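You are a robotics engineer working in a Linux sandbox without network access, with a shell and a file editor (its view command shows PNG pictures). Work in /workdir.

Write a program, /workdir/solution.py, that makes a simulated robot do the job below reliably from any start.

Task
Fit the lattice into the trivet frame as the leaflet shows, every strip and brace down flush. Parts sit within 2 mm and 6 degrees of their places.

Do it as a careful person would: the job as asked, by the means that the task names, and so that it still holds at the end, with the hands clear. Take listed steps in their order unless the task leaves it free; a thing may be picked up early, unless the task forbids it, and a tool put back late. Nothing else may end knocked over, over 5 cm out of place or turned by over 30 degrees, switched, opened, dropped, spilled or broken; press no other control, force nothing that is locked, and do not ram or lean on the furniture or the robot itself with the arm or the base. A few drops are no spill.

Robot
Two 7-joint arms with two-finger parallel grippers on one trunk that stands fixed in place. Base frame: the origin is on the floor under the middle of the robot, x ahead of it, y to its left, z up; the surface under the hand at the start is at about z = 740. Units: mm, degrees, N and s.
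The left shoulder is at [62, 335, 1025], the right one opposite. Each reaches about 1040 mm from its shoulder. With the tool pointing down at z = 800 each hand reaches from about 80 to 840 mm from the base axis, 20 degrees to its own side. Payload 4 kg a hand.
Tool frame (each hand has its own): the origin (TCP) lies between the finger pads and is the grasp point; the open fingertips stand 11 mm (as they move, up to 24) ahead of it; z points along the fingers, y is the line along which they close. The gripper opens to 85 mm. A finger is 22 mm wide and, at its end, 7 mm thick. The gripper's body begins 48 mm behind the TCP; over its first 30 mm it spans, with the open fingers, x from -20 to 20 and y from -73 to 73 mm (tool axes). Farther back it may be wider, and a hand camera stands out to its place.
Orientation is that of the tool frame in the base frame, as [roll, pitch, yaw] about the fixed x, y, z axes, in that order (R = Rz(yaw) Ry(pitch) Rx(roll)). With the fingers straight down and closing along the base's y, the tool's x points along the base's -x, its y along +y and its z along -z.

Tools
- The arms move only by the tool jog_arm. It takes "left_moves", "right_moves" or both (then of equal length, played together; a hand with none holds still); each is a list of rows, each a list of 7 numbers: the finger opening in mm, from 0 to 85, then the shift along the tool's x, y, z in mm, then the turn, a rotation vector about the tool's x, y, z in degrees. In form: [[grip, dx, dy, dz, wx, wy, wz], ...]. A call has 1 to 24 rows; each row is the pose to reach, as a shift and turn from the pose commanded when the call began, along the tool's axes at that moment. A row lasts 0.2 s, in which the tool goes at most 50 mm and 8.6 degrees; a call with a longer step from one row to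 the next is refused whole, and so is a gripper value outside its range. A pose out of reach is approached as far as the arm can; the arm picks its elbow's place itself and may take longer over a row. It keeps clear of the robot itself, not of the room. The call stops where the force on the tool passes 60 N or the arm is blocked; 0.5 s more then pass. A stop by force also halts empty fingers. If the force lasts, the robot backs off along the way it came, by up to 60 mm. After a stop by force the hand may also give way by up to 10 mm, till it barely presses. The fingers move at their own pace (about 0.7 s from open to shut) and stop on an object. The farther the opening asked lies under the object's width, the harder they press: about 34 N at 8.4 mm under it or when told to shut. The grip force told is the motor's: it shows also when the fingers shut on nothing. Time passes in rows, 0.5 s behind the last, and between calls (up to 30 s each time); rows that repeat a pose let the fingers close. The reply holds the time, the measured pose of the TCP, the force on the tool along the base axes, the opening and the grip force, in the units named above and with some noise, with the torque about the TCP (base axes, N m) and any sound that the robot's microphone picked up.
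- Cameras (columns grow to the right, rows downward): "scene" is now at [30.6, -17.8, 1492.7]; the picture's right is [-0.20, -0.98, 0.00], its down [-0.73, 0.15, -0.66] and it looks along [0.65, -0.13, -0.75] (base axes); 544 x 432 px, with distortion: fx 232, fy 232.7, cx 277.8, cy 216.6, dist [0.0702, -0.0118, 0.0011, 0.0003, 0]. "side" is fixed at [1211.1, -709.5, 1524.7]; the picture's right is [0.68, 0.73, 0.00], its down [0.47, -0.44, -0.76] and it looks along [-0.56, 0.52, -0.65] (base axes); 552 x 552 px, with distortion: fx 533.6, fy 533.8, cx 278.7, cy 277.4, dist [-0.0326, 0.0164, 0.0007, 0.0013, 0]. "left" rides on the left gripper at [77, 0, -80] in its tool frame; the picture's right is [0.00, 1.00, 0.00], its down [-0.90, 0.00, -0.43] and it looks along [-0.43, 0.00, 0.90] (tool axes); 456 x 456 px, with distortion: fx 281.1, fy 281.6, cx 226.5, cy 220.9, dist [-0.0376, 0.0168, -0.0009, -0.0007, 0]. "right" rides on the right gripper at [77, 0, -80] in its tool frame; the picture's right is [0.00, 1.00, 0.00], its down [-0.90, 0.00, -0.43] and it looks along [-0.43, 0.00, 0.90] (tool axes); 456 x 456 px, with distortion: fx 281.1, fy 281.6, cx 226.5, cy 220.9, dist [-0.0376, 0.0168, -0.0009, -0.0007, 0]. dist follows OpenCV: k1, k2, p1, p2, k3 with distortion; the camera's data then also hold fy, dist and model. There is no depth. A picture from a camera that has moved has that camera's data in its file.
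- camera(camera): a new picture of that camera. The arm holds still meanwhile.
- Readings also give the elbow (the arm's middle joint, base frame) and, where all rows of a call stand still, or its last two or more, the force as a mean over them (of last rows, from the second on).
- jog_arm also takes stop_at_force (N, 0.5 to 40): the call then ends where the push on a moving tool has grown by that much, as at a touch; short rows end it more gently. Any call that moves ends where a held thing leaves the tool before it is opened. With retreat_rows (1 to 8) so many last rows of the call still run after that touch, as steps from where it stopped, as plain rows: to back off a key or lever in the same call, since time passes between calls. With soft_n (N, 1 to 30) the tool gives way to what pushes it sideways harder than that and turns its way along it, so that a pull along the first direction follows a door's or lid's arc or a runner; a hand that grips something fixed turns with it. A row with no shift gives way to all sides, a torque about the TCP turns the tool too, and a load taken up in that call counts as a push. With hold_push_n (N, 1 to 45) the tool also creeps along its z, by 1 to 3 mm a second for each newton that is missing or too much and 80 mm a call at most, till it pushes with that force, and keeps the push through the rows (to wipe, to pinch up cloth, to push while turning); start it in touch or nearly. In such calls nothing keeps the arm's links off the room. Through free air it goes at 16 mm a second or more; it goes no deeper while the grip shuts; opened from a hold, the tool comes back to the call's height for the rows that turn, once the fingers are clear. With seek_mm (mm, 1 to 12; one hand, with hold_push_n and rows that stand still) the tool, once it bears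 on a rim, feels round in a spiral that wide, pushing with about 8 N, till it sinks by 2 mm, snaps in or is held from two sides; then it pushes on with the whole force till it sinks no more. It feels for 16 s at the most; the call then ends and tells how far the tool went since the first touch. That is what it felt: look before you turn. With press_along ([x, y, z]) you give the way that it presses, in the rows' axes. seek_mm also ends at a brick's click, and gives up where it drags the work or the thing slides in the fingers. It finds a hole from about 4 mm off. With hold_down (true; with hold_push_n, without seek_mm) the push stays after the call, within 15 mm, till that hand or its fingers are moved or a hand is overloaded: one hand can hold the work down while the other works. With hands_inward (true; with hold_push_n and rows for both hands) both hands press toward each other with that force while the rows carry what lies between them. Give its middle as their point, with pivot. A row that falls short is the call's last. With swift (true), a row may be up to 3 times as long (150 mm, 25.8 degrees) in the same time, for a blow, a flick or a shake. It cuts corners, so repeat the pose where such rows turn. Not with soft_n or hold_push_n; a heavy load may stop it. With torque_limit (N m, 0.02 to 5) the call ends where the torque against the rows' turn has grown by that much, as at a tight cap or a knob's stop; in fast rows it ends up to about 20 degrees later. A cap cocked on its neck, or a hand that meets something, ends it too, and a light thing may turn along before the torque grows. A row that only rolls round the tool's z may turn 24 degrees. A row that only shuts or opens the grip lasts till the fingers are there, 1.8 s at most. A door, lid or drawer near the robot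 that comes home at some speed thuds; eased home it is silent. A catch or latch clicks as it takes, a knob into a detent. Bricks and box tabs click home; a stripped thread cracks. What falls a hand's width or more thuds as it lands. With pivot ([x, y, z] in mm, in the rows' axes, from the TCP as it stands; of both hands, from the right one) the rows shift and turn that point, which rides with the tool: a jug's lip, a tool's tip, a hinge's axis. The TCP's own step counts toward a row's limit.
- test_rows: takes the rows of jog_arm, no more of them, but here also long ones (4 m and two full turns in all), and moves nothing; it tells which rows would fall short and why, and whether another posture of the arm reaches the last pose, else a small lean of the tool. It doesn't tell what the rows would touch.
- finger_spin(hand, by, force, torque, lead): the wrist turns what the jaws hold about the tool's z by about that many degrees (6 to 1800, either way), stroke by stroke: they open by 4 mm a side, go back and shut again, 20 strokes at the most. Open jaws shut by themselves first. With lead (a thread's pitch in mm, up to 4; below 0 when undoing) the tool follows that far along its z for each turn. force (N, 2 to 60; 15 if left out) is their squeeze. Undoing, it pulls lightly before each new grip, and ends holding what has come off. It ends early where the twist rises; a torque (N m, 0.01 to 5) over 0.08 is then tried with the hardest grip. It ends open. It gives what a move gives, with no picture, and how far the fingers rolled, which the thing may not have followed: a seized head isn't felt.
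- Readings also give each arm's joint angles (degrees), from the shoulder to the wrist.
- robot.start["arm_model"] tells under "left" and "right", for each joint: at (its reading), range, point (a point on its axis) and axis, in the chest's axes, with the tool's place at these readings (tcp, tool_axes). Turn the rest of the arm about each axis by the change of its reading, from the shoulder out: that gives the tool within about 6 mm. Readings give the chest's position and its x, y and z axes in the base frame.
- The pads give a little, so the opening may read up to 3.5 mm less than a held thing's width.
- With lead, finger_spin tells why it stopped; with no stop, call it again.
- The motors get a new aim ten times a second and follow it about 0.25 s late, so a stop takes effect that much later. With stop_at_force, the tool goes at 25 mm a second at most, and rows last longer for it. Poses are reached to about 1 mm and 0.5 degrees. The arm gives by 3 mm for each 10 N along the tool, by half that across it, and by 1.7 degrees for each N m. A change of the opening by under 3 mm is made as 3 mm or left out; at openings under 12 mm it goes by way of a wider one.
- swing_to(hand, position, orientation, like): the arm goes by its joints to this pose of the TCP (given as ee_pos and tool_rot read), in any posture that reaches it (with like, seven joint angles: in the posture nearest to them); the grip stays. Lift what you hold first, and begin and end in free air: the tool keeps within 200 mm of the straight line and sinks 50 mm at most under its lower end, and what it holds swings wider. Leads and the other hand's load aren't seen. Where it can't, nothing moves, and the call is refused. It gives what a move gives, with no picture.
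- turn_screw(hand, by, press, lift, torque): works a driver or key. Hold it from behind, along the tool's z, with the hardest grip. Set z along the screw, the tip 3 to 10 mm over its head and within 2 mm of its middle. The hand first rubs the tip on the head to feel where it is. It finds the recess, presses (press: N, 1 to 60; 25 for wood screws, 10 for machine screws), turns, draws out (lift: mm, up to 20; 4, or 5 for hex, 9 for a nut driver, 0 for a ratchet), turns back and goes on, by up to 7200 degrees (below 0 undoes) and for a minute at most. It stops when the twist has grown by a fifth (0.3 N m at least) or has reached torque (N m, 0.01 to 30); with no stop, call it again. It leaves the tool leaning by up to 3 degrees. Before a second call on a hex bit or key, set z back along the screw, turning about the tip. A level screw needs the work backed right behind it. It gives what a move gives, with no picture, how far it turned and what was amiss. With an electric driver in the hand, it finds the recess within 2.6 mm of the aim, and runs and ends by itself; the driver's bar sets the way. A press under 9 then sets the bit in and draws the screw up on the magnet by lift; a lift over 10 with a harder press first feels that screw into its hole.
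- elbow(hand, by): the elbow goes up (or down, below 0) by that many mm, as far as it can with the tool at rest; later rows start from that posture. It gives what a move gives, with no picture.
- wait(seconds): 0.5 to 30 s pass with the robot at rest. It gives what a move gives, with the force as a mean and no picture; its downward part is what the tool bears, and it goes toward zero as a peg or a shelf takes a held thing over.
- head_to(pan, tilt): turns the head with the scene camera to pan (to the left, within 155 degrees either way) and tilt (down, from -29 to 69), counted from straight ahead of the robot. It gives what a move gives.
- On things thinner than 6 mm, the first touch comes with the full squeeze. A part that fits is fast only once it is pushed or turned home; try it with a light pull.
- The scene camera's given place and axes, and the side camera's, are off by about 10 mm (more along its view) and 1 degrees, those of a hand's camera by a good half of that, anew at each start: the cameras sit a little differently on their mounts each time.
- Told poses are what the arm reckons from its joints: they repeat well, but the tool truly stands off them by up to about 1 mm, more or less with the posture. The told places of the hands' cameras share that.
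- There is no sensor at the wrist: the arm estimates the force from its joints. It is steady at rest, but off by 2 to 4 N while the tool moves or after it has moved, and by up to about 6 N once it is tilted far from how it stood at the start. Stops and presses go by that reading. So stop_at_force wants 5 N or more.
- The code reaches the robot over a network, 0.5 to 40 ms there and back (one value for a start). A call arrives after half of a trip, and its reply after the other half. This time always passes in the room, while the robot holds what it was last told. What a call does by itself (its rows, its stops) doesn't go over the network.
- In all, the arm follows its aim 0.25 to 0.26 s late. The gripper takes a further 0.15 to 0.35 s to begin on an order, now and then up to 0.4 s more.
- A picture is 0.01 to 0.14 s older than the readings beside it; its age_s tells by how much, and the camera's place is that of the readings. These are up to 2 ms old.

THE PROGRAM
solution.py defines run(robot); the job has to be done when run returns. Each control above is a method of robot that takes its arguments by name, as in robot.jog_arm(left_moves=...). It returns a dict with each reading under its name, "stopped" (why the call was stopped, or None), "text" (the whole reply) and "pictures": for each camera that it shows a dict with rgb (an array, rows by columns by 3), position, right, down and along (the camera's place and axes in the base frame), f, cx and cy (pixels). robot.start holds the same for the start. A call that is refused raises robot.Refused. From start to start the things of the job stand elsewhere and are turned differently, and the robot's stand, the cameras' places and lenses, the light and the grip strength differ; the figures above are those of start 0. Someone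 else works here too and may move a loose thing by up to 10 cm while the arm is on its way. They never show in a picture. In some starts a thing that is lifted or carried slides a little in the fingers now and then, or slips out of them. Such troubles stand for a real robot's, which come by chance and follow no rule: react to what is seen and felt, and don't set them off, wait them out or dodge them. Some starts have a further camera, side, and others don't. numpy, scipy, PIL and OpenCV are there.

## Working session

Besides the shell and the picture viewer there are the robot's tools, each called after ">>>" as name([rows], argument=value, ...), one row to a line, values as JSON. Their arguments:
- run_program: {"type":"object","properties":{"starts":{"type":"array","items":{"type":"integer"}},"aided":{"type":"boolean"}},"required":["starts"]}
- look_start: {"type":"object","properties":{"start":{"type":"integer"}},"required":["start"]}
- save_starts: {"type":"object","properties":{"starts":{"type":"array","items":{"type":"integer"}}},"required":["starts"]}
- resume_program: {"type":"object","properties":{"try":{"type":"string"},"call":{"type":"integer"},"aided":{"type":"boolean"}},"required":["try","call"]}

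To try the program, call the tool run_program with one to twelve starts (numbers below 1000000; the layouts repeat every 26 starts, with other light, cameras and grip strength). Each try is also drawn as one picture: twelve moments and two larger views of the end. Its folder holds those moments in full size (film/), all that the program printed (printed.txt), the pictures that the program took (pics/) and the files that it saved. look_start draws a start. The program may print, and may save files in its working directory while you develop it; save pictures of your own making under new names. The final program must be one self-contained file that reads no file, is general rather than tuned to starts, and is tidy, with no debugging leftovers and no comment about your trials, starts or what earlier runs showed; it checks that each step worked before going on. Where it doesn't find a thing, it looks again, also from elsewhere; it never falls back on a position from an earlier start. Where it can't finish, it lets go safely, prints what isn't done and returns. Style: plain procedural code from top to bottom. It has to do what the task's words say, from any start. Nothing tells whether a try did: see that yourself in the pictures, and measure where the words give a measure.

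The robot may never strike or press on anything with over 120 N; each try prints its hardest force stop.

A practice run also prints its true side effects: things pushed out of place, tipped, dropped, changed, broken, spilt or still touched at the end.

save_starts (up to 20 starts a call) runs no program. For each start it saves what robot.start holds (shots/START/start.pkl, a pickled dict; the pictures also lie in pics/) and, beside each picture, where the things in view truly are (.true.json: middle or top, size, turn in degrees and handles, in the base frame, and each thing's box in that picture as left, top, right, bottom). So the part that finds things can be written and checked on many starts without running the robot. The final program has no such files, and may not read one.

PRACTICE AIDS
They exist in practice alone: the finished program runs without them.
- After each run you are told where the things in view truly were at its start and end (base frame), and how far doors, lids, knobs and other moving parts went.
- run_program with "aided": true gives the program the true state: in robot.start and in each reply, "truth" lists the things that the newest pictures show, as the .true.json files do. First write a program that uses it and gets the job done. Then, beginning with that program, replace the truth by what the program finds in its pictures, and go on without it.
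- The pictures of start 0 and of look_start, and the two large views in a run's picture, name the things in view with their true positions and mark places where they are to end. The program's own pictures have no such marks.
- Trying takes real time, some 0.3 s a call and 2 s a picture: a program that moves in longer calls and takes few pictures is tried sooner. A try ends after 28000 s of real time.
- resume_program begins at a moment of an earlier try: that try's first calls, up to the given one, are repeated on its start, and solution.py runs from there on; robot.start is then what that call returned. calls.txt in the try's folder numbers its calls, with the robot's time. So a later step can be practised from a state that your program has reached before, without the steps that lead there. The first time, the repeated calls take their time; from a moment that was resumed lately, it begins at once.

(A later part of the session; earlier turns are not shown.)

```bash
cd /workdir && cat dev/f_act.py
```

```text
# ---------------------------------------------------------------- handling the parts

# A part goes in one end first, tilted by TILT and shifted lengthwise by LEAD (before and after that
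# end is in). At LAST_ENTRY over its seat it passes the last edge; from WELL_IN on it can be let go.
TILT = {"bearer": 1.5, "cross": 1.5, "brace": 5.0}
LAST_ENTRY = {"bearer": 18.0, "cross": 9.0, "brace": 18.0}
WELL_IN = {"bearer": 12.0, "cross": 5.0, "brace": 13.0}
LEAD = {"bearer": (-1.2, 0.5), "cross": (0.0, 0.0), "brace": (-2.0, 0.4)}


def shift(job, hand, goal, step=12.0, **options):
    """A straight move that must not meet anything."""
    stopped = slide(job, hand, goal, step, **options)
    if stopped:
        raise Trouble(f"the {hand} hand was stopped: {stopped}")


def lower_until(job, hand, lag, steps):
    """Goes down in steps of 1 mm, that many at most, till the tool lags that far behind its aim."""
    free = job.read[hand + "_ee_pos"][2] - job.aim[hand][2, 3]
    for _ in range(steps):
        shift(job, hand, raised(job.aim[hand], -1.0))
        if job.read[hand + "_ee_pos"][2] - job.aim[hand][2, 3] - free > lag:
            return


def close_on(job, hand, width):
    """Shuts the fingers, and tells whether something of that width is between them.

    A part that is taken by its narrow edges gets a light squeeze: a hard one makes it jump out.
    """
    asked = width - 3 if width > 15 else 0.0
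    found = set_opening(job, hand, asked)
    if job.read[hand + "_finger_force"] < 10:
        found = set_opening(job, hand, asked)
    log("  closed", found, width, brief(job, hand))
    return max(width - 3.5, asked + 1.5) < found < width + 2


def fit_held(job, hand, views, slipped=True):
    """Fits the held part in the views; with `slipped`, also where it may have slid between the fingers."""
    part = job.held[hand]
    tool = views[0].tool if views[0].hand == hand else tool_pose(job, hand)
    loose = np.abs(part.pose[1, :3]) < 0.7
    doubt = np.r_[np.where(loose, 2.5, 1.5), np.where(loose, 0.6, 3.0)]
    edges, tip = SHAPES[part.kind]["edges"], fingertip(part.width)
    fits = []
    for sag, slip, turn in grid((0, 4), (0, -4, 4), (0, -6, 6)):
        guess = pose((slip, 0, tip - 5 + sag), (0, turn, 0)) @ pose((0, 0, 5 - tip)) @ part.pose
        x, y, z = apply(guess, edges[:, :3]).T
        off_pads = (np.abs(x) > 13) | (z > tip + 1.5) | (np.abs(y) < part.width / 2 - 1.5)
        shape = dict(SHAPES[part.kind], edges=edges[off_pads])
        found = search_pose(job, views, shape, tool @ guess, doubt * 0.7)
        fits.append(fit_pose(job, views, shape, found, doubt, about=tool @ guess))
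        if fits[0].support > 0.8 or not slipped:
            break
    best = max(fits, key=evidence)
    if best.support < 0.8 or best.count < 0.8 * fits[0].count or evidence(best) < evidence(fits[0]) + 10:
        best = fits[0]
    best.in_hand = inv(tool) @ best.pose
    log("  held", [v.n for v in views], round(best.support, 2), best.count, offset(part.pose, best.in_hand), *(("first", round(fits[0].support, 2), fits[0].count) if best is not fits[0] else ()))
    return best


def last_look(job, hand, part):
    """Where a loose part lies just now. If it has gone from its place, the bench has to be searched anew."""
    view = look(job, hand)
    blockers = np.vstack([grown(fixed_things(job), -0.3), loose_things(job, part)])
    level = np.abs(part.pose[2, :3]) < 0.7
    doubt = np.r_[np.where(level, 2.0, 0.3), np.where(level, 0.3, 1.5)]
    found = search_pose(job, [view], SHAPES[part.kind], part.pose, doubt, blockers)
    fit = fit_pose(job, [view], SHAPES[part.kind], found, doubt, blockers, about=part.pose)
    moved = offset(part.pose, fit.pose)
    log("  last look", view.n, round(fit.support, 2), fit.count, moved)
    job.last_seen = part.pose[:3, 3]
    if fit.support < 0.6 or norm(moved[:3]) > 5 or norm(moved[3:]) > 5:
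        job.searched = False
        raise Trouble(f"a {part.kind} is no longer where it was")
    return fit.pose


def nudge(job, part):
    """Draws a part that no grip can take to a better place, with the shut fingertips on top of it."""
    forget(job, part)
    job.last_seen = part.pose[:3, 3]
    hand, goal, moves = plan_nudge(job, part)
    log("NUDGE", part.kind, part.pose[:3, 3], hand, *moves, to_stance(goal))
    make_room(job, hand, [goal] + [pose(move) @ goal for move in moves])
    job.opening[hand] = 45.0
    travel(job, hand, backed(goal, BACK))
    goal = pose(last_look(job, hand, part)[:3, 3] - part.pose[:3, 3]) @ goal
    set_opening(job, hand, 0.0)
    shift(job, hand, raised(goal, 4))
    lower_until(job, hand, 2.5, 10)
    log("  bearing", job.read[hand + "_ee_pos"][2] - goal[2, 3], brief(job, hand))
    job.last_seen, start = job.last_seen + 0.3 * moves[0], job.aim[hand]
    for move in moves:
        shift(job, hand, pose(move) @ start, 5.0, stop_at_force=25)
    log("  drawn", job.read[hand + "_ee_pos"][2] - goal[2, 3], brief(job, hand), offset(job.aim[hand], tool_pose(job, hand)))
    shift(job, hand, raised(job.aim[hand], 8))
    shift(job, hand, backed(job.aim[hand], BACK))
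    if on_frame(job, part):
        note_drift(job)


def pick_up(job, plan):
    """Picks a loose part up, after a last look that it still lies there."""
    hand, part, grips = plan.hand, plan.part, GRIPS[plan.part.kind]
    width = grips.width[plan.grip]
    log("PICK", part.kind, part.pose[:3, 3], hand, round(plan.cost, 1), width, offset(np.eye(4), plan.pose), plan.spare)
    job.opening[hand] = min(85.0, width + 40)
    above = backed(part.pose @ plan.pose, BACK)
    make_room(job, hand, [above, part.pose @ plan.pose])
    job.misses.append((width, grips.to_floor[plan.grip]))
    travel(job, hand, above)
    goal = last_look(job, hand, part) @ plan.pose
    job.opening[hand] = width + plan.spare
    shift(job, hand, backed(goal, 25))
    correct_aim(job, hand)
    shift(job, hand, raised(goal, 2.0 * grips.to_floor[plan.grip]), 6.0)
    forget(job, part)
    if grips.to_floor[plan.grip]:
        lower_until(job, hand, 0.7, 5)
        log("  floor", job.aim[hand][2, 3] - goal[2, 3], job.read[hand + "_ee_pos"][2] - goal[2, 3], brief(job, hand))
    if not close_on(job, hand, width):
        set_opening(job, hand, width + plan.spare)
        shift(job, hand, backed(goal, BACK))
        raise Trouble(f"the fingers missed a {part.kind}")
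    job.misses.pop()
    miss = offset(goal, tool_pose(job, hand))
    in_hand = pose((-miss[0], 0, -miss[2])) @ inv(grips.poses[plan.grip])
    job.held[hand] = Thing(kind=part.kind, pose=in_hand, width=width, passes=0, failures=0)
    lifts = np.array([raised(job.aim[hand], 60), backed(job.aim[hand], 60), raised(backed(job.aim[hand], 25), 40)])
    carried = arm_boxes(job, hand, lifts, width)
    ease = np.minimum(room_in_joints(job, hand, lifts) + 4, 0) + clearance(carried, surroundings(job)) + (0.5, 0, 0)
    shift(job, hand, lifts[ease.argmax()])


def put_down(job, hand):
    """Lays the held part on a free spot of the bench."""
    part = job.held[hand]
    for P in plan_rest(job, hand):
        goal = P @ inv(part.pose)
        make_room(job, hand, [goal])
        poses = plan_route(job, hand, raised(goal, 45))
        if poses is not None:
            break
    else:
        raise Trouble("no free spot was found on the bench")
    log("PUT DOWN", P[:3, 3])
    follow(job, hand, poses)
    shift(job, hand, raised(goal, 5))
    lower_until(job, hand, 1.0, 10)
    job.held[hand], job.last_seen = None, P[:3, 3]
    set_opening(job, hand, part.width + SPARE)
    shift(job, hand, backed(job.aim[hand], BACK))


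def hand_over(job, giver, slots):
    """Passes the held part to the other hand, which takes it so that it can go on."""
    part, taker = job.held[giver], OTHER[giver]
    grips = GRIPS[part.kind]
    placing = placing_costs(job, part.kind, slots)
    for _ in range(3):
        costs = taking_costs(part.kind, giver, inv(part.pose), part.width, placing)
        if np.isinf(costs).all():
            return put_down(job, giver)
        meeting, grip = plan_meeting(job, giver, costs)
        log("HAND OVER", giver, meeting[:3, 3], meeting[:3, 2], offset(np.eye(4), grips.poses[grip]), round(costs[grip], 1))
        make_room(job, giver, [meeting])
        travel(job, giver, meeting)
        job.opening[taker] = 60.0
        travel(job, taker, backed(tool_pose(job, giver) @ part.pose @ grips.poses[grip], BACK))
        own = fit_held(job, giver, [look(job, giver)])
        expected = part.pose
        if own.support > 0.7:
            part.pose = own.in_hand
        fit = fit_held(job, giver, [look(job, taker)], slipped=False)
        if fit.support > 0.6:
            part.pose = fit.in_hand
        slip = offset(expected, part.pose)
        if max(own.support, fit.support) > 0.6 and norm(slip[:3]) < 5 and norm(slip[3:]) < 6:
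            break
    else:
        return put_down(job, giver)
    goal = tool_pose(job, giver) @ part.pose @ grips.poses[grip]
    job.opening[taker] = grips.width[grip] + SPARE
    shift(job, taker, backed(goal, 35))
    correct_aim(job, taker)
    shift(job, taker, goal, 8.0)
    if not close_on(job, taker, grips.width[grip]):
        set_opening(job, taker, grips.width[grip] + SPARE)
        shift(job, taker, backed(goal, BACK))
        part.passes += 1
        raise Trouble(f"the {taker} hand missed the {part.kind}")
    job.held[giver] = None
    job.held[taker] = Thing(kind=part.kind, pose=inv(grips.poses[grip]), width=grips.width[grip],
                            passes=part.passes + 1, failures=part.failures)
    set_opening(job, giver, part.width + SPARE - 4)
    shift(job, giver, backed(job.aim[giver], BACK))


# ---------------------------------------------------------------- working on the frame

def fit_work(job, view, blockers=None):
    """Fits the frame, with what sits in it, in one view."""
    shape = work_shape(job)
    found = search_pose(job, [view], shape, job.frame, (1.5, 1.5, 0.6, 0.05, 0.05, 0.7), blockers)
    return fit_pose(job, [view], shape, found, (3, 3, 0.8, 0.08, 0.08, 1.5), blockers, about=job.frame)


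def aligned(job, views, frame, cover=None):
    """The views that show the frame, each corrected so that it shows it just at the given pose."""
    kept = []
    for view in views:
        fit = fit_work(job, view, cover)
        if fit.support > 0.6:
            view.told = frame @ inv(fit.pose) @ view.told
            kept.append(view)
    return kept


def note_frame(job, T):
    turn = (heading(T) - heading(job.frame) + 45) % 90 - 45
    job.frame = pose(np.r_[T[:2, 3], job.bench], (0, 0, heading(job.frame) + turn))


def check_frame(job):
    """Looks where the frame lies now, also farther round if it has been moved. Returns the views."""
    hand = min(HANDS, key=lambda hand: 1000 * bool(job.held[hand]) - SIDE[hand] * job.frame[1, 3])
    park(job, OTHER[hand])
    views = []
    for distance, dx, dy in ((240, 0, 0), (340, 0, 0), (320, -60, 120), (320, -60, -120), (320, 100, 0)):
        view = look_at(job, hand, job.frame[:3, 3] + (dx, dy, RIM), distance)
        if view:
            views.append(view)
            fit = fit_work(job, view)
            found = None if fit.support > 0.8 else find_frame(job, [view], 0.5)
            if found:
                known = job.frame
                note_frame(job, found.pose)
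                fit, job.frame = fit_work(job, view), known
            log("  frame", view.n, round(fit.support, 2), offset(job.frame, fit.pose))
            if fit.support > 0.7:
                note_frame(job, fit.pose)
                return views
    raise Trouble("the frame was not found")


def note_drift(job):
    """Looks how far a hand has taken the frame along, so that it can be slid back in the end."""
    expected = job.frame
    check_frame(job)
    job.dragged = job.dragged + job.frame[:3, 3] - expected[:3, 3]


def drag_frame(job, goal):
    """Slides the frame over the bench, holding it by its rim."""
    check_frame(job)
    cost, hand, grip = plan_drag(job, goal)
    log("DRAG", job.frame[:3, 3], goal[:3, 3], hand, cost, grip[:3, 3])
    if np.isinf(cost):
        raise Trouble("no hand can slide the frame")
    job.opening[hand] = 14 + SPARE
    make_room(job, hand, [job.frame @ grip, goal @ grip])
    travel(job, hand, backed(job.frame @ grip, 40))
    fit = fit_work(job, look(job, hand))
    if fit.support < 0.65 or norm(offset(job.frame, fit.pose)[:3]) > 4:
        raise Trouble("the frame is no longer where it was")
    shift(job, hand, job.frame @ grip, 8.0)
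    if close_on(job, hand, 14):
        start = job.aim[hand]
        slide(job, hand, goal @ inv(job.frame) @ start, 8.0)
        log("  dragged", brief(job, hand), offset(job.aim[hand], tool_pose(job, hand)))
        job.dragged = job.dragged + job.aim[hand][:3, 3] - start[:3, 3]
        note_frame(job, job.aim[hand] @ inv(start) @ job.frame)
    set_opening(job, hand, 14 + SPARE)
    shift(job, hand, backed(job.aim[hand], 50))
    note_drift(job)


def sight_over(job, hand, watching):
    """Measures the held part against the frame under it. Returns the frame's pose as this hand sees it."""
    part = job.held[hand]
    views = [look(job, hand)]
    cover = grown(placed(views[0].tool, part_box(part)), 3)
    work = fit_work(job, views[0], cover)
    log("  work", round(work.support, 2), work.count, offset(job.frame, work.pose))
    if work.support < 0.6:
        raise Trouble("the frame is no longer where it was")
    note_frame(job, work.pose)
    if watching:
        views += aligned(job, [look(job, OTHER[hand])], work.pose, cover)
    fit = fit_held(job, hand, views)
    if fit.support < 0.55 - 0.08 * part.failures:
        part.failures += 1
        raise Trouble(f"the {part.kind} does not sit in the fingers as it should")
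    part.pose = fit.in_hand
    return work.pose


def wiggle_rows(size):
    """Offsets along and across a part, 1 mm apart, round a loop that wide."""
    corners = np.array([(0, 0), (-0.7, 0), (-0.7, 1), (-0.7, -1), (0.7, -1), (0.7, 1), (0.7, 0), (0, 0)]) * size
    counts = np.ceil(norm(np.diff(corners, axis=0), axis=1)).astype(int)
    return np.vstack([np.linspace(a, b, count + 1)[1:] for a, b, count in zip(corners, corners[1:], counts)])


def work_in(job, hand, seat, lowest):
    """Feels the held part down to `lowest` over its seat, one end first, wiggling it wherever it bears on an edge.

    Returns the height over the seat at which it came to rest.
    """
    part = job.held[hand]
    kind, half = part.kind, HALF[part.kind][0]
    dip = half * np.sin(np.radians(TILT[kind]))

    def tool_at(end, height, along=0.0, aside=0.0, pivot=0.0):
        tilted = np.clip((height + dip - LAST_ENTRY[kind] + 5) / 3, 0, 1)
        lead = LEAD[kind][int(height - dip < 15.5)] * tilted
        turn = (0, end * TILT[kind] * tilted, -end * pivot * np.degrees(aside / half))
        T = seat @ pose((end * (lead + along), aside * (1 - pivot), height - 9), turn) @ pose(9 * UP) @ inv(part.pose)
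        T[2, 3] = np.round(T[2, 3] - level) + level
        return T

    def lag():
        return job.read[hand + "_ee_pos"][2] - job.aim[hand][2, 3] - free

    level = job.aim[hand][2, 3]
    tilts = np.array([tool_at(end, 10 + dip) if kind == "cross" else tool_at(end, 18) for end in (1, -1)])
    ease = np.minimum(room_in_joints(job, hand, tilts), 10) + clearance(placed(tilts, HAND_BODY), leaflet_boxes(job), 20.0)
    end = (1, -1)[ease.argmax()]
    height = np.ceil(20 + dip)
    shift(job, hand, tool_at(end, height + 2), 3.0)
    shift(job, hand, tool_at(end, height), 3.0)
    free = job.read[hand + "_ee_pos"][2] - job.aim[hand][2, 3]
    trace = []
    while height > (lowest or -4):
        near_edge = min(abs(height - 18), abs(height - LAST_ENTRY[kind])) < dip + 2.5
        height -= 1 if near_edge or height < lowest + 3 else 2
        shift(job, hand, tool_at(end, height), 3.0)
        trace.append(f"{height:.0f}:{lag():.1f}")
        for attempt, size in enumerate((1.3, 1.5, 2.0, 2.0, 3.0, 3.0)):
            if lag() < 1.1 or height + lag() < lowest + (1.0, 2.5)[attempt > 0]:
                break
            pivot = 0.5 * ((height < LAST_ENTRY[kind]) != attempt % 2)
            jog(job, hand, [tool_at(end, height, along, aside, pivot) for along, aside in wiggle_rows(size)])
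            trace.append(f"w{lag():.1f}")
        if lag() > 1.5:
            break
    log("  trace", *trace)
    return height + lag()


def release_height(job, hand, slot):
    """How high over its seat the held part has to be let go, as it sits in the fingers now."""
    part = job.held[hand]
    height = seat_costs(job, hand, part.kind, inv(part.pose)[None], [slot], 1.0)[1][0, 0]
    if np.isinf(height):
        raise Trouble(f"the {part.kind} has slid too far in the fingers")
    return height


def draw_out(job, hand, height):
    """Draws the held part up out of its slot. Where the frame comes along, it sets both back and returns False."""
    start = job.aim[hand]
    shift(job, hand, raised(start, 30 - height), 4.0)
    view = look(job, hand)
    free = fit_work(job, view, grown(placed(view.tool, part_box(job.held[hand])), 3)).support > 0.6
    log("  drawn out", view.n, free)
    shift(job, hand, raised(start, 50 - height if free else 2), 4.0)
    return free


def insert(job, hand, slot, seat):
    """Puts the held part into its slot and lets go of it."""
    part, watcher = job.held[hand], OTHER[hand]
    part.pose = part.pose @ inv(seat) @ slot.pose
    log("INSERT", part.kind, hand, slot.pose[:2, 3])
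    down = job.frame @ slot.pose @ inv(part.pose)
    make_room(job, hand, [raised(down, 50), down])
    travel(job, hand, raised(down, 50))
    low = raised(job.frame @ slot.pose, 35)
    sweep = np.vstack(arm_boxes(job, hand, np.array([down, backed(down, 65)]), 60.0))
    watching = any(go_to_see(job, watcher, part_points(part.kind, low), distance, side_directions(low, 0.9), avoid=sweep)
                   for distance in (200, 270))
    frame = sight_over(job, hand, watching)
    release_height(job, hand, slot)
    shift(job, hand, raised(frame @ slot.pose @ inv(part.pose), 28))
    correct_aim(job, hand)
    frame = sight_over(job, hand, watching)
    lowest = release_height(job, hand, slot)
    height = work_in(job, hand, frame @ slot.pose, lowest)
    if height > WELL_IN[part.kind] and draw_out(job, hand, height):
        part.failures += 1
        raise Trouble(f"the {part.kind} did not go in")
    if lowest == 0:
        shift(job, hand, raised(job.aim[hand], 1.0))
    job.held[hand], slot.filled, job.misses = None, True, []
    set_opening(job, hand, part.width + 8)
    shift(job, hand, backed(job.aim[hand], 20), 5.0)
    job.opening[hand] = 60.0
    shift(job, hand, backed(job.aim[hand], 45))
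    log("  released", lowest, round(height, 1))
    check_seated(job, hand, slot, watching)


def check_seated(job, hand, slot, watching):
    """Looks whether the part that was just let go sits in its slot, flush and the right way up."""
    place = job.frame @ slot.pose
    views = [look(job, hand)]
    if watching:
        views.append(look(job, OTHER[hand]))
    elif go_to_see(job, hand, part_points(slot.kind, place), 170, side_directions(place, 0.8)):
        views.append(look(job, hand))
    views = aligned(job, views, job.frame, grown(placed(place, SHAPES[slot.kind]["solid"]), 1.5))
    fit = fit_seated(job, slot, views)
    log("  seated", [v.n for v in views], round(fit.support, 2), fit.proud)
    if slot.kind != "brace" and upside_down(job, views, slot.kind, fit.pose, rest_of_work(job, slot)):
        slot.filled, job.last_seen = False, place[:3, 3]
        raise Trouble(f"a {slot.kind} went in upside down")
    if fit.support < 0.7 or fit.proud.max() > 2.5:
        make_flush(job, [slot])


def rest_of_work(job, slot):
    """Boxes of the frame and of what sits in its other slots."""
    others = Thing(slots=[other for other in job.slots if other is not slot])
    return grown(placed(job.frame, work_shape(others)["solid"]), -0.2)


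def fit_seated(job, slot, views):
    """Fits the part that sits in a slot, and tells how far its two ends stand proud."""
    shape, place, half = SHAPES[slot.kind], job.frame @ slot.pose, HALF[slot.kind][0]
    blockers = rest_of_work(job, slot)
    swing = np.degrees(1.5 / half)
    fits = []
    for height in (0, 4, 8):
        guess = raised(place, height)
        found = search_pose(job, views, shape, guess, (0.4, 0.3, 1.5, 0.5, swing, swing / 5), blockers)
        fits.append(fit_pose(job, views, shape, found, (0.5, 0.4, 4, 1, 2 * swing, swing / 3), blockers, about=guess))
    fit = max(fits, key=lambda fit: fit.support + 0.05 * (fit is fits[0]))
    fit.proud = apply(inv(place) @ fit.pose, [(-half, 0, 0), (half, 0, 0)])[:, 2]
    return fit


def press(job, slot, proud):
    """Presses the part in a slot down with the shut fingertips, near the end that stands higher."""
    along = HALF[slot.kind][0] * np.clip(np.diff(proud)[0] / 3, -0.6, 0.6)
    cost, hand, goal = plan_touch(job, apply(job.frame @ slot.pose, [(along, 0, 9)]), surroundings(job))
    if np.isinf(cost):
        raise Trouble(f"no hand can press the {slot.kind} down")
    height = int(proud.max()) + 4
    log("PRESS", slot.kind, slot.pose[:2, 3], hand, along)
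    make_room(job, hand, [goal])
    set_opening(job, hand, 0.0)
    travel(job, hand, raised(goal, 45))
    shift(job, hand, raised(goal, height))
    lower_until(job, hand, 6.0, height + 6)
    log("  pressed", job.read[hand + "_ee_pos"][2] - goal[2, 3], brief(job, hand))
    shift(job, hand, raised(goal, 70))


def make_flush(job, slots):
    """Looks at seated parts from all round and presses down what stands proud. What isn't in its slot counts as lost."""
    for limit in (1.0, 1.0, 1.8):
        check_frame(job)
        views = aligned(job, circle_frame(job), job.frame)
        fits = [(slot, fit_seated(job, slot, views)) for slot in slots]
        log("FLUSH", len(views), *[f"{fit.support:.2f}{fit.proud.round(1)}" for _, fit in fits])
        faults = [(slot, fit) for slot, fit in fits if fit.support < 0.6 or fit.proud.max() > limit]
        if not faults:
            return
        for slot, fit in faults:
            if fit.support > 0.6 and limit == 1.0:
                press(job, slot, fit.proud)
                continue
            pinned = slot.kind != "brace" and any(other.filled and other.step > slot.step for other in job.slots)
            if not pinned:
                slot.filled, job.last_seen = False, fit.pose[:3, 3]
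            slot.failures += 1
            raise Trouble(f"a {slot.kind} is not down in its slot")
```

```bash
cd /workdir && cat dev/g_run.py dev/dbg.py dev/t48.py dev/presses.py dev/mk.sh dev/res.sh dev/final.py dev/ed.py dev/sumry.py
```

```text
# ---------------------------------------------------------------- the job

MOST_MOVES, MOST_TROUBLES_IN_A_ROW = 200, 12


def new_job(robot):
    job = Thing(robot=robot, read={}, bench=BENCH, frame=None, leaflet=None, boards=[], loose=[], clutter=np.zeros((0, 3)),
                slots=build_slots(), last_seen=None, searched=False, reachable_at=None, dragged=np.zeros(3),
                misses=[], reviews=0, flush=False, white={}, mount_doubt=10.0, random=np.random.default_rng(0),
                mount={hand: np.eye(4) for hand in HANDS}, held={hand: None for hand in HANDS},
                opening={hand: 85.0 for hand in HANDS},
                shoulder={hand: np.array([60.0, 330.0 * SIDE[hand], 1025.0]) for hand in HANDS})
    take_readings(job, robot.start)
    job.aim = {hand: tool_pose(job, hand) for hand in HANDS}
    job.eye = {hand: inv(job.aim[hand]) @ told_pose(robot.start["pictures"][hand]) for hand in HANDS}
    return job


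def next_slots(job):
    """The open slots of the leaflet's first step that isn't done yet."""
    empty = [slot for slot in job.slots if not slot.filled]
    return [slot for slot in empty if slot.step == empty[0].step]


def fallen_in(job):
    """A loose part that stands in an open slot, with that slot; None if there is none."""
    for part in job.loose:
        for slot, seat in seats_of([slot for slot in job.slots if slot.kind == part.kind and not slot.filled]):
            miss = np.abs(offset(job.frame @ seat, part.pose))
            if slot.failures < 2 and (miss < (2.5, 2, 5, 8, np.degrees(6 / HALF[part.kind][0]), 4)).all():
                return part, slot
    return None


def advance(job, slots):
    """Takes the next step toward filling one of the slots."""
    for hand, part in job.held.items():
        if part:
            if part.failures > 2 or part.passes > 3:
                return put_down(job, hand)
            costs = seat_costs(job, hand, part.kind, inv(part.pose)[None], slots, 0.6)[0][0]
            if np.isinf(costs).all():
                return hand_over(job, hand, slots)
            slot, seat = seats_of(slots)[costs.argmin()]
            return insert(job, hand, slot, seat)
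    if not job.searched:
        search_bench(job, 0 if job.reachable_at is None else 30)
        job.searched, job.last_seen = True, None
    elif job.last_seen is not None and lacking(job):
        point, job.last_seen = job.last_seen, None
        search_near(job, point)
    elif found := fallen_in(job):
        part, slot = found
        forget(job, part)
        slot.filled = True
        make_flush(job, [slot])
    elif job.reachable_at is None or norm(job.frame[:3, 3] - job.reachable_at) > 20:
        place = plan_frame_place(job)
        if place is not None:
            drag_frame(job, place)
        job.reachable_at = (job.frame if place is None else place)[:3, 3]
    else:
        fetch(job, slots)


def fetch(job, slots):
    """Picks a part up for one of the slots, or first moves one that can't be picked up. One that lies on the frame comes first."""
    parts = [part for part in job.loose if part.kind == slots[0].kind]
    parts = [part for part in parts if on_frame(job, part)] or parts
    plan = plan_fetch(job, slots, parts)
    if plan and len(job.misses) < 3:
        pick_up(job, plan)
    elif parts:
        job.misses = job.misses[1:]
        nudge(job, plan.part if plan else parts[job.random.integers(len(parts))])
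    else:
        job.searched = False
        raise Trouble(f"no {slots[0].kind} was found")


def slide_back(job):
    """Slides the frame back to where it was taken from, or as near to there as is clear."""
    for share in (1.0, 0.85, 0.7, 0.5):
        goal = pose(-share * job.dragged) @ job.frame
        if frame_way_clear(job, goal) and np.isfinite(plan_drag(job, goal)[0]):
            return drag_frame(job, goal)
    job.dragged = np.zeros(3)
    raise Trouble("the frame could not be slid back")


def rise(job, hand):
    """Gets a hand straight up into free air, without what it may have caught hold of."""
    if not job.held[hand] and job.opening[hand] == 0:
        set_opening(job, hand, min(85.0, job.read[hand + "_grip_width"] + 12))
    here = job.aim[hand]
    if here[2, 3] < job.bench + 95:
        slide(job, hand, raised(here, job.bench + 100 - here[2, 3]), 10.0)


def recover(job):
    """Gets the hands clear and looks where the frame is."""
    for hand in HANDS:
        rise(job, hand)
    for hand in HANDS:
        unwind(job, hand)
    if job.mount_doubt == 0:
        check_frame(job)


def assemble(job):
    """Works through the leaflet's steps, and takes stock again after each one that goes wrong."""
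    troubles, shaken = [], False
    for _ in range(MOST_MOVES):
        checkpoint(job)
        try:
            if shaken:
                shaken = False
                recover(job)
            elif job.mount_doubt > 0:
                get_bearings(job)
            elif slots := next_slots(job):
                advance(job, slots)
            elif not job.flush and job.reviews < 3:
                job.reviews += 1
                make_flush(job, job.slots)
                job.flush = True
            elif norm(job.dragged) > 25:
                slide_back(job)
            else:
                return
        except (Trouble, ValueError) as trouble:
            log("TROUBLE", trouble, "" if isinstance(trouble, Trouble) else "BUG " + __import__("traceback").format_exc())
            print(f"Trouble: {trouble}.")
            troubles.append(sum(slot.filled for slot in job.slots))
            shaken = True
            if troubles.count(troubles[-1]) >= MOST_TROUBLES_IN_A_ROW:
                return


def let_go_here(job, hand):
    """Sets the held part down on whatever lies under the hand."""
    above = job.aim[hand]
    slide(job, hand, raised(above, job.bench - above[2, 3]), 10.0, stop_at_force=7)
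    width, job.held[hand] = job.held[hand].width, None
    set_opening(job, hand, width + SPARE)
    slide(job, hand, above)


def clear_hands(job):
    """Lays down what is still held, and takes the hands away."""
    for step in (put_down, let_go_here, rise, park):
        for hand in HANDS:
            try:
                if job.held[hand] or step in (rise, park):
                    step(job, hand)
            except (Trouble, ValueError) as trouble:
                print(f"Trouble: {trouble}.")


def run(robot):
    job = new_job(robot)
    assemble(job)
    clear_hands(job)
    empty = [slot.kind for slot in job.slots if not slot.filled]
    if empty:
        print("Not done: still to fit are", ", ".join(f"{empty.count(kind)} x {kind}" for kind in HALF if kind in empty) + ".")
    elif not job.flush:
        print("Not done: all parts are in, but not all were seen to be flush.")
    else:
        print("Done: all strips and braces sit flush in the frame.")


import pickle, time, os
np.set_printoptions(suppress=True, linewidth=220, precision=2, legacy='1.25')
_LOG = open('log.txt', 'w')
_N = [0]; _CALLS = [0]; _JOB = [None]
def log(*a):
    print(*a, file=_LOG, flush=True)
def keep(p):
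    with open('views.pkl', 'ab') as f:
        pickle.dump(dict(p, rgb=cv2.imencode('.png', p['rgb'])[1]), f)
    _N[0] += 1
    return _N[0] - 1
_look = look
def look(job, hand):
    v = _look(job, hand)
    p = dict(v.picture); p['hand'] = hand; p['tag'] = __import__('sys')._getframe(1).f_code.co_name + '<' + __import__('sys')._getframe(2).f_code.co_name; p['state'] = {k: x for k, x in job.read.items() if k not in ('arm_model', 'text')}
    v.n = keep(p)
    return v
class Counting:
    def __init__(s, r): s.r = r; s.Refused = r.Refused; s.start = r.start
    def __getattr__(s, n):
        def call(**k):
            _CALLS[0] += 1
            return getattr(s.r, n)(**k)
        return call
_new_job = new_job
def new_job(robot):
    return _new_job(Counting(robot))
def checkpoint(job):
    for p in job.loose: p.views = [] if p.checked else p.views
    pickle.dump({k: v for k, v in vars(job).items() if k != 'robot'}, open(f'job{_CALLS[0]}.pkl', 'wb'))
    log('-- call', _CALLS[0], 't', job.read['clock'], 'cpu', round(time.process_time()), 'MB', __import__('resource').getrusage(0).ru_maxrss // 1024)
def restore(robot, run, call):
    job = Thing(robot=Counting(robot), **pickle.load(open(f'/workdir/runs/{run}/job{call}.pkl', 'rb'))); _CALLS[0] = call
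    job.misses = getattr(job, "misses", [])
    return job
def brief(job, h):
    r = job.read
    return f"F={r[h+'_contact_force']} w={r[h+'_grip_width']} ff={r[h+'_finger_force']}"
__name__='x'; exec(open('/workdir/dev/t47.py').read())
rows=[]
for d in sorted(glob.glob(f'/workdir/runs/{sys.argv[1]}*/views.pkl')):
    run=d.split('/')[-2]
    job=jobat(run,max(int(f.split('job')[-1][:-4]) for f in glob.glob(f'runs/{run}/job*.pkl')))
    f=open(d,'rb'); n=0
    while True:
        try: p=pickle.load(f)
        except EOFError: break
        job.read=p['state']; h=p['hand']; T=tool_pose(job,h)
        rows.append((float(clearance(real_links(job,h)[None],leaflet_boxes(job),300.)[0]),float(clearance(link_boxes(job,h,T[None]),leaflet_boxes(job),300.)[0]),float(clearance(hand_now(job,h)[None],leaflet_boxes(job),300.)[0]),
          float(clearance(np.vstack([real_links(job,h),hand_now(job,h)])[None],np.vstack([real_links(job,OTHER[h]),hand_now(job,OTHER[h])]),300.)[0]),run,n,p['tag'],np.array(posture(job,h,T)).round())); n+=1
R=np.array([r[:4] for r in rows]); print(len(R)); print(np.percentile(R,[0,0.1,0.5,1,5,25,50,75],axis=0).T.round())
for r in sorted(rows,key=lambda r:r[0])[:8]: print(np.round(r[:4]),*r[4:])
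for r in sorted(rows,key=lambda r:r[3])[:8]: print(np.round(r[:4]),*r[4:])
import glob,pickle,re,sys
n=0
for d in sorted(glob.glob(f'/workdir/runs/{sys.argv[1]}*')):
    fs=sorted(glob.glob(d+'/job[0-9]*.pkl'),key=lambda f:int(re.search(r'job(\d+)',f)[1]))
    if not fs: continue
    def press(f):
        try: t=pickle.load(open(f,'rb'))['read'].get('text','')
        except Exception: return None
        m=re.search(r'hardest press.*: (\d+) N',t); return m and int(m[1])
    n+=1
    if any(press(f) for f in fs[-3:]):
        last=None;o=[]
        for f in fs:
            p=press(f)
            if p and p!=last: o.append((f.split('/')[-1],p)); last=p
        print(d.split('/')[-1],o)
print(n,'runs')
#!/bin/bash
cd /workdir/dev; cat [a-h]_*.py dbg.py "$@" > ../solution.py; python3 -m py_compile ../solution.py
#!/bin/bash
# usage: res.sh RUN CALL  -> solution.py that resumes from the saved job
cd /workdir
python3 - "$1" "$2" <<'P'
import sys,base64,zlib
run,call=sys.argv[1],int(sys.argv[2])
b=base64.b64encode(zlib.compress(open(f'/workdir/runs/{run}/job{call}.pkl','rb').read())).decode()
open('/workdir/dev/xr.py','w').write(f'''
import base64,zlib
def new_job(robot):
    job = Thing(robot=Counting(robot), **pickle.loads(zlib.decompress(base64.b64decode("{b}")))); _CALLS[0] = {call}
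    fresh = dict(clutter=np.zeros((0,3)), misses=[], reviews=0, flush=False)
    for k, v in fresh.items():
        if not hasattr(job, k): setattr(job, k, v)
    return job
''')
P
bash dev/mk.sh xr.py $3
import glob,re,ast
src=''.join(open(f).read() for f in sorted(glob.glob('/workdir/dev/[a-h]_*.py')))
keep=[l for l in src.split('\n') if not re.match(r'\s*(log\(|checkpoint\(|trace\b|before = tool_pose)',l)]
out='\n'.join(keep).rstrip('\n')+'\n'
tree=ast.parse(out)
assert not re.search(r'(?<!np\.)\b(log|checkpoint|trace|brief)\b|\.n\b',out), re.findall(r'.*(?:(?<!np\.)\b(?:log|checkpoint|trace|brief)\b|\.n\b).*',out)
for f in ast.walk(tree):
    if isinstance(f,ast.FunctionDef):
        st={n.id for n in ast.walk(f) if isinstance(n,ast.Name) and isinstance(n.ctx,ast.Store)}|{a.arg for a in f.args.args}
        ld={n.id for n in ast.walk(f) if isinstance(n,ast.Name) and isinstance(n.ctx,ast.Load)}
        if st-ld-{'_'}: print('unused',f.name,st-ld-{'_'})
ld={n.id for n in ast.walk(tree) if isinstance(n,ast.Name) and isinstance(n.ctx,ast.Load)}
top={n.name for n in tree.body if isinstance(n,ast.FunctionDef)}|{m.id for n in tree.body if isinstance(n,ast.Assign) for t in n.targets for m in ast.walk(t) if isinstance(m,ast.Name)}
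print('unused top',top-ld)
open('/workdir/solution.py','w').write(out)
print(len(keep),'lines')
def sub(p,a,b,new):
    p='/workdir/dev/'+p; s=open(p).read(); assert s.count(a)==1,(a,s.count(a)); i=s.index(a); j=s.index(b,i+1) if b else len(s)
    open(p,'w').write(s[:i]+new+s[j:])
def rep(p,old,new):
    p='/workdir/dev/'+p; s=open(p).read(); assert s.count(old)==1,(old,s.count(old)); open(p,'w').write(s.replace(old,new))
A,B,V,W,S,P,F,G='a_geo.py b_arm.py c_vis.py c_vis2.py d_scan.py e_plan.py f_act.py g_run.py'.split()
import sys,re,glob
for d in sorted(glob.glob(f'/workdir/runs/{sys.argv[1]}*'),key=lambda s:int(s.split('start')[-1])):
    L=open(d+'/log.txt').read().split('\n')
    c=lambda k:sum(l.startswith(k) for l in L)
    last=[l for l in L if l.startswith('-- call')][-1]
    print(d.split('/')[-1],last[3:],'| pick',c('PICK'),'over',c('HAND OVER'),'ins',c('INSERT'),'down',c('PUT DOWN'),'nudge',c('NUDGE'),'press',c('PRESS'),'flush',c('FLUSH'),'drag',c('DRAG'),'surveys',c('brace board'))
    call=0
    for l in L:
        if l.startswith('-- call'): call=l.split()[2]
        if l.startswith('TROUBLE'): print('    ',call,l[8:150])
```

```bash
cd /workdir && cat dev/t47.py; cat dev/off.py; grep -n -A12 -- "-- call 877" runs/040_start2604/log.txt | cut -c1-220; cat dev/d_scan.py
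```

```text
exec(open('/workdir/dev/off.py').read())
def real_links(job,hand):
    T=tool_pose(job,hand); sh,_,wr=arm_points(job,hand,T); el=np.array(job.read[hand+'_elbow']); links=[]
    for end, length in ((wr, FOREARM + 40), (sh, UPPER_ARM - 80)):
        z = unit(end - el); y = unit(np.cross(UP, z))
        links.append(placed(axes_pose(np.cross(y, z), y, z, el), boxes((-50, 50, -50, 50, -50, length))))
    return np.concatenate(links,-3)
if __name__=='__main__':
  for run,c in (('040_start2604',884),('040_start2604',886),('021_start9',812)):
    job=jobat(run,c)
    for h in HANDS:
        T=tool_pose(job,h)
        print(run,c,h,np.array(posture(job,h,T)),job.read[h+'_joint angles'],'model',clearance(link_boxes(job,h,T[None]),leaflet_boxes(job),300.),'real',clearance(real_links(job,h)[None],leaflet_boxes(job),300.),'hand',clearance(hand_now(job,h)[None],leaflet_boxes(job),300.))
    print([l for l in job.read['text'].split('\n') if 'leant' in l])
import sys,pickle,time,glob
sys.path.insert(0,'/workdir')
import os; os.chdir('/workdir')
import lib_dev
from lib_dev import sheet
for f in sorted(glob.glob('/workdir/dev/[a-h]_*.py')): exec(compile(open(f).read(),f,'exec'))
np.set_printoptions(suppress=True,linewidth=200,precision=2)
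def log(*a): print(*a)
def blank(read):
    job = Thing(robot=None, read=dict(read), frame=None, leaflet=None, boards=[], loose=[], slots=[], bench=BENCH, mount={h:np.eye(4) for h in HANDS}, mount_doubt=10.0,
                held={h: None for h in HANDS}, opening={h: 85.0 for h in HANDS}, random=np.random.default_rng(0),
                shoulder={h: np.array([60.0, 330.0 * SIDE[h], 1025.0]) for h in HANDS})
    job.aim={h:tool_pose(job,h) for h in HANDS}
    return job
def replay(job,p):
    job.read=dict(p['state']); job.robot=Thing(camera=lambda camera:{'pictures':{camera:p}})
    v=look(job,p['hand']); v.tag=p.get('tag'); return v
def draw(job,view,items,sc=2,crop=None):
    im=cv2.resize(view.picture['rgb'],None,fx=sc,fy=sc,interpolation=cv2.INTER_CUBIC)
    for it in items:
        shape,T=it[:2]; col=it[2] if len(it)>2 else (0,255,255)
        s=seen_edges(job,view,SHAPES[shape] if isinstance(shape,str) else shape,T)
        if len(s.points)==0: continue
        for u in edge_geometry(s,T)[0]: cv2.circle(im,(int((u[0]+.5)*sc),int((u[1]+.5)*sc)),1 if sc>1.5 else 0,col,-1)
    return im
def drawboxes(job,view,B,im,sc,col=(255,0,255)):
    eye=inv(camera_pose(job,view))
    for b in B:
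        for ax in range(3):
            for s1 in (-1,1):
                for s2 in (-1,1):
                    o=b[3]+s1*b[4,(ax+1)%3]*b[(ax+1)%3]+s2*b[4,(ax+2)%3]*b[(ax+2)%3]
                    Q=apply(eye,o+np.linspace(-1,1,8)[:,None]*b[4,ax]*b[ax]); Q=Q[Q[:,2]>15]
                    if len(Q)>1: cv2.polylines(im,[np.clip((pixels(view,Q)+.5)*sc,-5000,5000).astype(np.int32)],False,col,1)
    return im
def load(run):
    d=pickle.load(open(glob.glob(f'/workdir/runs/{run}')[-1]+'/job.pkl','rb')); return Thing(robot=None,**d)

def eye_of(start):
    st=lib_dev.start(start) if isinstance(start,int) else start; j=blank(st); return {h:inv(tool_pose(j,h))@told_pose(st['pictures'][h]) for h in HANDS}
def jobat(run,call):
    d=pickle.load(open(glob.glob(f'/workdir/runs/{run}')[-1]+f'/job{call}.pkl','rb')); return Thing(robot=None,**d)
def marks(job,view,shape,T,sc=4,size=150,blockers=None,mid=None):
    s=seen_edges(job,view,SHAPES[shape] if isinstance(shape,str) else shape,T,blockers)
    im=cv2.resize(view.picture['rgb'],None,fx=sc,fy=sc,interpolation=cv2.INTER_CUBIC)
    c=in_sight(job,view,T[None,:3,3] if mid is None else np.array([mid],float))[0][0]
    if len(s.points):
        miss,con,_=edge_offsets(s,T,1.5)
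        for u,m,k in zip(edge_geometry(s,T)[0],miss,con):
            cv2.circle(im,(int((u[0]+.5)*sc),int((u[1]+.5)*sc)),1 if sc<4 else 2,(0,0,255) if k<=5 else (0,255,0) if abs(m)<.8 else (255,0,255),-1)
    x,y=(np.clip(c-size/2,0,456-size)*sc).astype(int)
    return im[y:y+int(size*sc),x:x+int(size*sc)]
def topmap(job,extra=(),sc=0.9,title=None):
    im=np.full((int(660*sc),int(1320*sc),3),255,np.uint8)
    def px(P): return np.c_[(660-P[:,1])*sc,(960-P[:,0])*sc].astype(np.int32)
    def B(bs,col):
        for b in bs:
            c=b[3]+(grid((-1,1),(-1,1),(-1,1))*b[4])@b[:3]
            cv2.polylines(im,[cv2.convexHull(px(c))],True,col,1)
    for x in range(400,960,100): cv2.line(im,(0,int((960-x)*sc)),(im.shape[1],int((960-x)*sc)),(230,230,230)); cv2.putText(im,str(x),(0,int((960-x)*sc)),0,.4,(0,0,0))
    for y in range(-600,660,100): cv2.line(im,(int((660-y)*sc),0),(int((660-y)*sc),im.shape[0]),(230,230,230)); cv2.putText(im,str(y),(int((660-y)*sc),10),0,.4,(0,0,0))
    B(leaflet_boxes(job),(150,150,150)); B(fixed_things(job),(0,0,200)); B(loose_things(job),(200,0,0))
    for e in extra: B(e,(0,160,0))
    return im
259:-- call 877 t 1158.6 cpu 103 MB 250
260-PICK brace [815.54 147.54 742.31] right 28.7 56.0 [  0.    17.67 -13.93  28.19 -28.19  86.76] 12.0
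261-TROUBLE the right hand did not arrive: None 
262--- call 884 t 1172.7 cpu 104 MB 250
263-TROUBLE the right hand did not arrive: None 
264--- call 886 t 1176.6 cpu 104 MB 250
265-  elbow right 32
266-    rose 24 [-0.19 -0.36  0.57  0.12  0.1  -0.1 ] 1.5 None
267-  frame 165 0.93 [ 0.04  0.18 -0.26 -0.   -0.01 -0.  ]
268--- call 889 t 1179.9 cpu 104 MB 250
269-PICK brace [815.54 147.54 742.31] right 34.7 56.0 [  0.    17.67 -13.93  28.19 -28.19  86.76] 12.0
270-  elbow right 40
271-    rose 34 [-4.97  2.51  1.47 -0.24 -0.3  -0.12] 2.3 None


# ---------------------------------------------------------------- getting to know the bench

EYE = np.array([77.0, 0.0, -80.0])
AIM = unit(np.array([-0.23, 0.0, 1.0]))


def go_to_see(job, hand, points, distance, directions=(-UP,), facing=None, avoid=None):
    """Takes a hand's camera to about that distance from the points, looking in one of the directions, if it can."""
    points = np.atleast_2d(points)
    leans = np.arange(-48, 49, 8)
    stances = grid([0], [0], [0], leans, leans, np.arange(-180, 180, 15))
    stances = stances[norm(stances[:, 3:5], axis=1) < 50]
    T = from_stance(stances)
    T[:, :3, 3] = points.mean(0) - T[:, :3, :3] @ (EYE + distance * AIM)
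    askew = norm((T[:, :3, :3] @ AIM)[:, None] - unit(np.array(directions, float)), axis=-1).min(1)
    cost = 900 * askew + 0.3 * effort(job, hand, T)
    if facing is not None:
        cost += 3 * np.abs((stances[:, 5] - facing + 180) % 360 - 180)
    job.opening[hand] = 85.0
    other = np.vstack([arm_now(job, OTHER[hand]), boxes() if avoid is None else avoid])
    order = np.argsort(cost)
    order = order[room_in_joints(job, hand, T[order]) > 2][:900]
    things = np.vstack([surroundings(job), grown(other, 12)])
    order = order[clearance(arm_boxes(job, hand, T[order], 85.0), things, 20.0) > 15][:150]
    screens = np.vstack([hand_now(job, OTHER[hand]), leaflet_boxes(job)])
    for i in order:
        cost[i] += 700 * hidden(apply(T[i], EYE), points, np.vstack([screens, placed(T[i], finger_boxes(85.0))])).mean()
    for goal in T[order[np.argsort(cost[order])][:24:6]]:
        poses = plan_route(job, hand, goal)
        if poses is not None:
            follow(job, hand, poses)
            return True
    return False


def look_at(job, hand, *where):
    return look(job, hand) if go_to_see(job, hand, *where) else None


def upright(job, hand, point, twist):
    """The tool pose at a point, with the fingers down, that asks that angle of the wrist."""
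    return from_stance(np.r_[point, 0, 0, posture(job, hand, from_stance(np.r_[point, 0, 0, 0]))[3] - twist])


def go_high(job, hand, height):
    here = tool_pose(job, hand)
    slide(job, hand, raised(here, max(0.0, height - here[2, 3])))


def unwind(job, hand):
    """Swings an arm whose shoulder or wrist stands turned over into its usual posture, high above the bench."""
    joints = job.read[hand + "_joint angles"]
    if np.abs(joints[0:5:2]).max() < 120:
        return
    go_high(job, hand, 1100)
    roll = float(np.clip(joints[6], -135, 135))
    for x, y, z in grid((480, 400), (380, 480), (1150, 1220)):
        goal = upright(job, hand, (x, SIDE[hand] * y, z), SIDE[hand] * roll)
        turn = Rotation.from_matrix(goal[:3, :3]).as_euler("xyz", degrees=True)
        try:
            reply = job.robot.swing_to(hand=hand, position=goal[:3, 3].tolist(), orientation=turn.tolist(),
                                       like=[0, 30, 0, 80, 0, 80, roll])
        except job.robot.Refused as refusal:
            print(f"The {hand} arm can't swing that way: {refusal}")
            continue
        take_readings(job, reply)
        job.aim[hand] = tool_pose(job, hand)
        log("UNWIND", hand, joints, job.read[hand + "_joint angles"], offset(goal, job.aim[hand]), reply["stopped"])
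        return


def overview(job, scatter):
    """Pictures all round from high above the bench."""
    for hand in HANDS:
        go_high(job, hand, 1060)
    for hand in HANDS:
        unwind(job, hand)
    way = {hand: SIDE[hand] * np.copysign(1, job.read[hand + "_joint angles"][6]) for hand in HANDS}
    for hand in sorted(HANDS, key=lambda hand: -SIDE[hand] * job.read[hand + "_ee_pos"][1]):
        travel(job, hand, upright(job, hand, (480, SIDE[hand] * 380, 1060), 135 * way[hand]))
    views = []
    for hand in HANDS:
        for x, y, twist in ((560, 230, 130), (600, 200, 42), (600, 170, -48), (580, 290, -130)):
            spot = np.array([x, SIDE[hand] * y, 1060]) + job.random.uniform(-1, 1, 3) * (scatter, scatter, 0)
            travel(job, hand, upright(job, hand, spot, twist * way[hand]))
            views.append(look(job, hand))
    return views


def match_cameras(job, views):
    """Works out from views of the frame where it lies and how the cameras truly sit on the hands.

    Returns the number of cameras that show it; 0 if the views don't agree.
    """
    fits = [find_frame(job, [view]) for view in views]
    good = [(view, fit) for view, fit in zip(views, fits) if fit and fit.support > 0.85]
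    if not good:
        return 0
    mount, frame, misses = solve_mounts(job, *zip(*good))
    log("mount", [view.hand[0] for view, _ in good], misses.round(1), offset(np.eye(4), mount["left"]), offset(np.eye(4), mount["right"]), frame[:3, 3], heading(frame))
    if (misses > 6).sum() > len(misses) / 8:
        return 0
    job.mount, job.bench = mount, frame[2, 3]
    job.frame = pose(frame[:3, 3], (0, 0, heading(frame)))
    return len({view.hand for view, _ in good})


def circle_frame(job):
    """Close views of the frame from all sides, by both hands."""
    views = []
    for hand in HANDS:
        park(job, OTHER[hand])
        s = SIDE[hand]
        for facing, direction in ((90 * s, (0.3, -0.6 * s, -1)), (0, (0, 0, -1)),
                                  (-90 * s, (0.2, 0, -1)), (180, (0.7, -0.2 * s, -1))):
            views.append(look_at(job, hand, job.frame[:3, 3] + RIM * UP, 230, [direction], facing))
    return [view for view in views if view]


def survey(job, scatter=0.0):
    """Pictures from above of all the bench within reach."""
    views = []
    for hand in HANDS[::-1]:
        park(job, OTHER[hand])
        for row, y in enumerate(SIDE[hand] * np.array([70, 210, 350, 490])):
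            for x in (520, 660, 800)[::(-1) ** row]:
                views.append(look_at(job, hand, (x, y, job.bench) + job.random.normal(0, (scatter, scatter, 0)), 260))
    return [view for view in views if view]


def side_directions(T, slant):
    """Downward directions from which the faces of a part at T show."""
    across_it = unit(np.cross(UP, T[:3, 0]))
    return [side * slant * across_it - UP for side in (-1, 1)]


def part_points(kind, T):
    return apply(T, np.outer((-1, -0.7, 0.7, 1), HALF[kind] * (1, 0, 0)))


def nearer_hand(job, point):
    """The hand on the side of the point, with the other one out of its way."""
    hand = "left" if point[1] > 0 else "right"
    make_room(job, hand, [from_stance(np.r_[point[:2], job.bench + 120, 0, 0, turn]) for turn in (0, 120, 240)])
    return hand


def forget(job, part):
    job.loose = [other for other in job.loose if other is not part]


def inspect(job, part):
    """Takes a close look at a newly found part, to be sure of its kind and pose; forgets it if it isn't there."""
    hand = nearer_hand(job, part.pose[:3, 3])
    slant = 0.25 + 0.5 * abs(part.pose[2, 2])
    view = look_at(job, hand, part_points(part.kind, part.pose), 135 + 0.6 * HALF[part.kind][0], side_directions(part.pose, slant))
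    views = part.views + [view] * 2 if view else part.views
    blockers = np.vstack([grown(fixed_things(job), -0.3), loose_things(job, part)])
    swing = np.degrees(1.5 / HALF[part.kind][0])
    kinds, sides = (("brace",), (0,)) if part.kind == "brace" else (("bearer", "cross"), (0, 180))
    fit = max((settle(job, views, kind, part.pose @ pose(turn=(side + roll, 0, 0)), (1.5, 1, 1, 5, swing, swing), blockers)
               for kind in kinds for side in sides for roll in (-15, 0, 15)), key=evidence)
    fit = rested(job, views, fit, blockers)
    if fit.kind != "brace":
        fit = strip_kind(job, views, fit, blockers)
    log("inspect", fit.kind, fit.pose[:3, 3], round(heading(fit.pose), 1), fit.pose[2, :3], round(fit.support, 2), view and view.n)
    part.kind, part.pose, part.checked = fit.kind, fit.pose, True
    if fit.support < 0.6:
        forget(job, part)


def take_stock(job, views):
    """Finds and inspects the loose parts that the views show."""
    find_parts(job, views)
    for part in sorted(job.loose, key=lambda part: (part.pose[1, 3] > 0, part.pose[0, 3])):
        if not part.checked:
            inspect(job, part)


def get_bearings(job):
    """Finds the frame and the leaflet from high above, and then measures them and the cameras from near."""
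    for scatter in (0, 25, 40, 60):
        views = overview(job, scatter)
        cameras = match_cameras(job, views)
        if cameras:
            job.mount_doubt = 3.0 if cameras == 2 else 10.0
            job.leaflet = find_leaflet(job, views)
            if job.leaflet is not None:
                break
    else:
        raise Trouble("the frame or the leaflet was not found")
    for earlier in (views, [], []):
        close = circle_frame(job)
        if match_cameras(job, earlier + close) == 2:
            job.mount_doubt = 0.0
            leaflet = find_leaflet(job, views)
            job.leaflet = job.leaflet if leaflet is None else leaflet
            return square_frame(job, close)
        check_frame(job)
    raise Trouble("the frame could not be measured")


def search_bench(job, scatter):
    """Forgets the loose parts, and finds them and the boards anew."""
    job.loose = []
    for spread in (scatter, 30):
        views = survey(job, spread)
        learn_white(job, views)
        job.boards, job.clutter = max(find_boards(job, views), job.boards, key=len), find_clutter(job, views)
        take_stock(job, views)
        if len(job.boards) == 2 and not lacking(job):
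            return


def search_near(job, point):
    """Looks for missing parts round a point, in rings that widen, and at last all over the bench."""
    views = []
    for radius in (60, 150):
        for angle in np.radians((45, 135, 225, 315)) + radius / 115:
            spot = np.r_[point[:2] + radius * np.array([np.cos(angle), np.sin(angle)]), job.bench]
            views.append(look_at(job, nearer_hand(job, point), spot, 240))
        take_stock(job, [view for view in views if view])
        if not lacking(job):
            return
    search_bench(job, 30)
```

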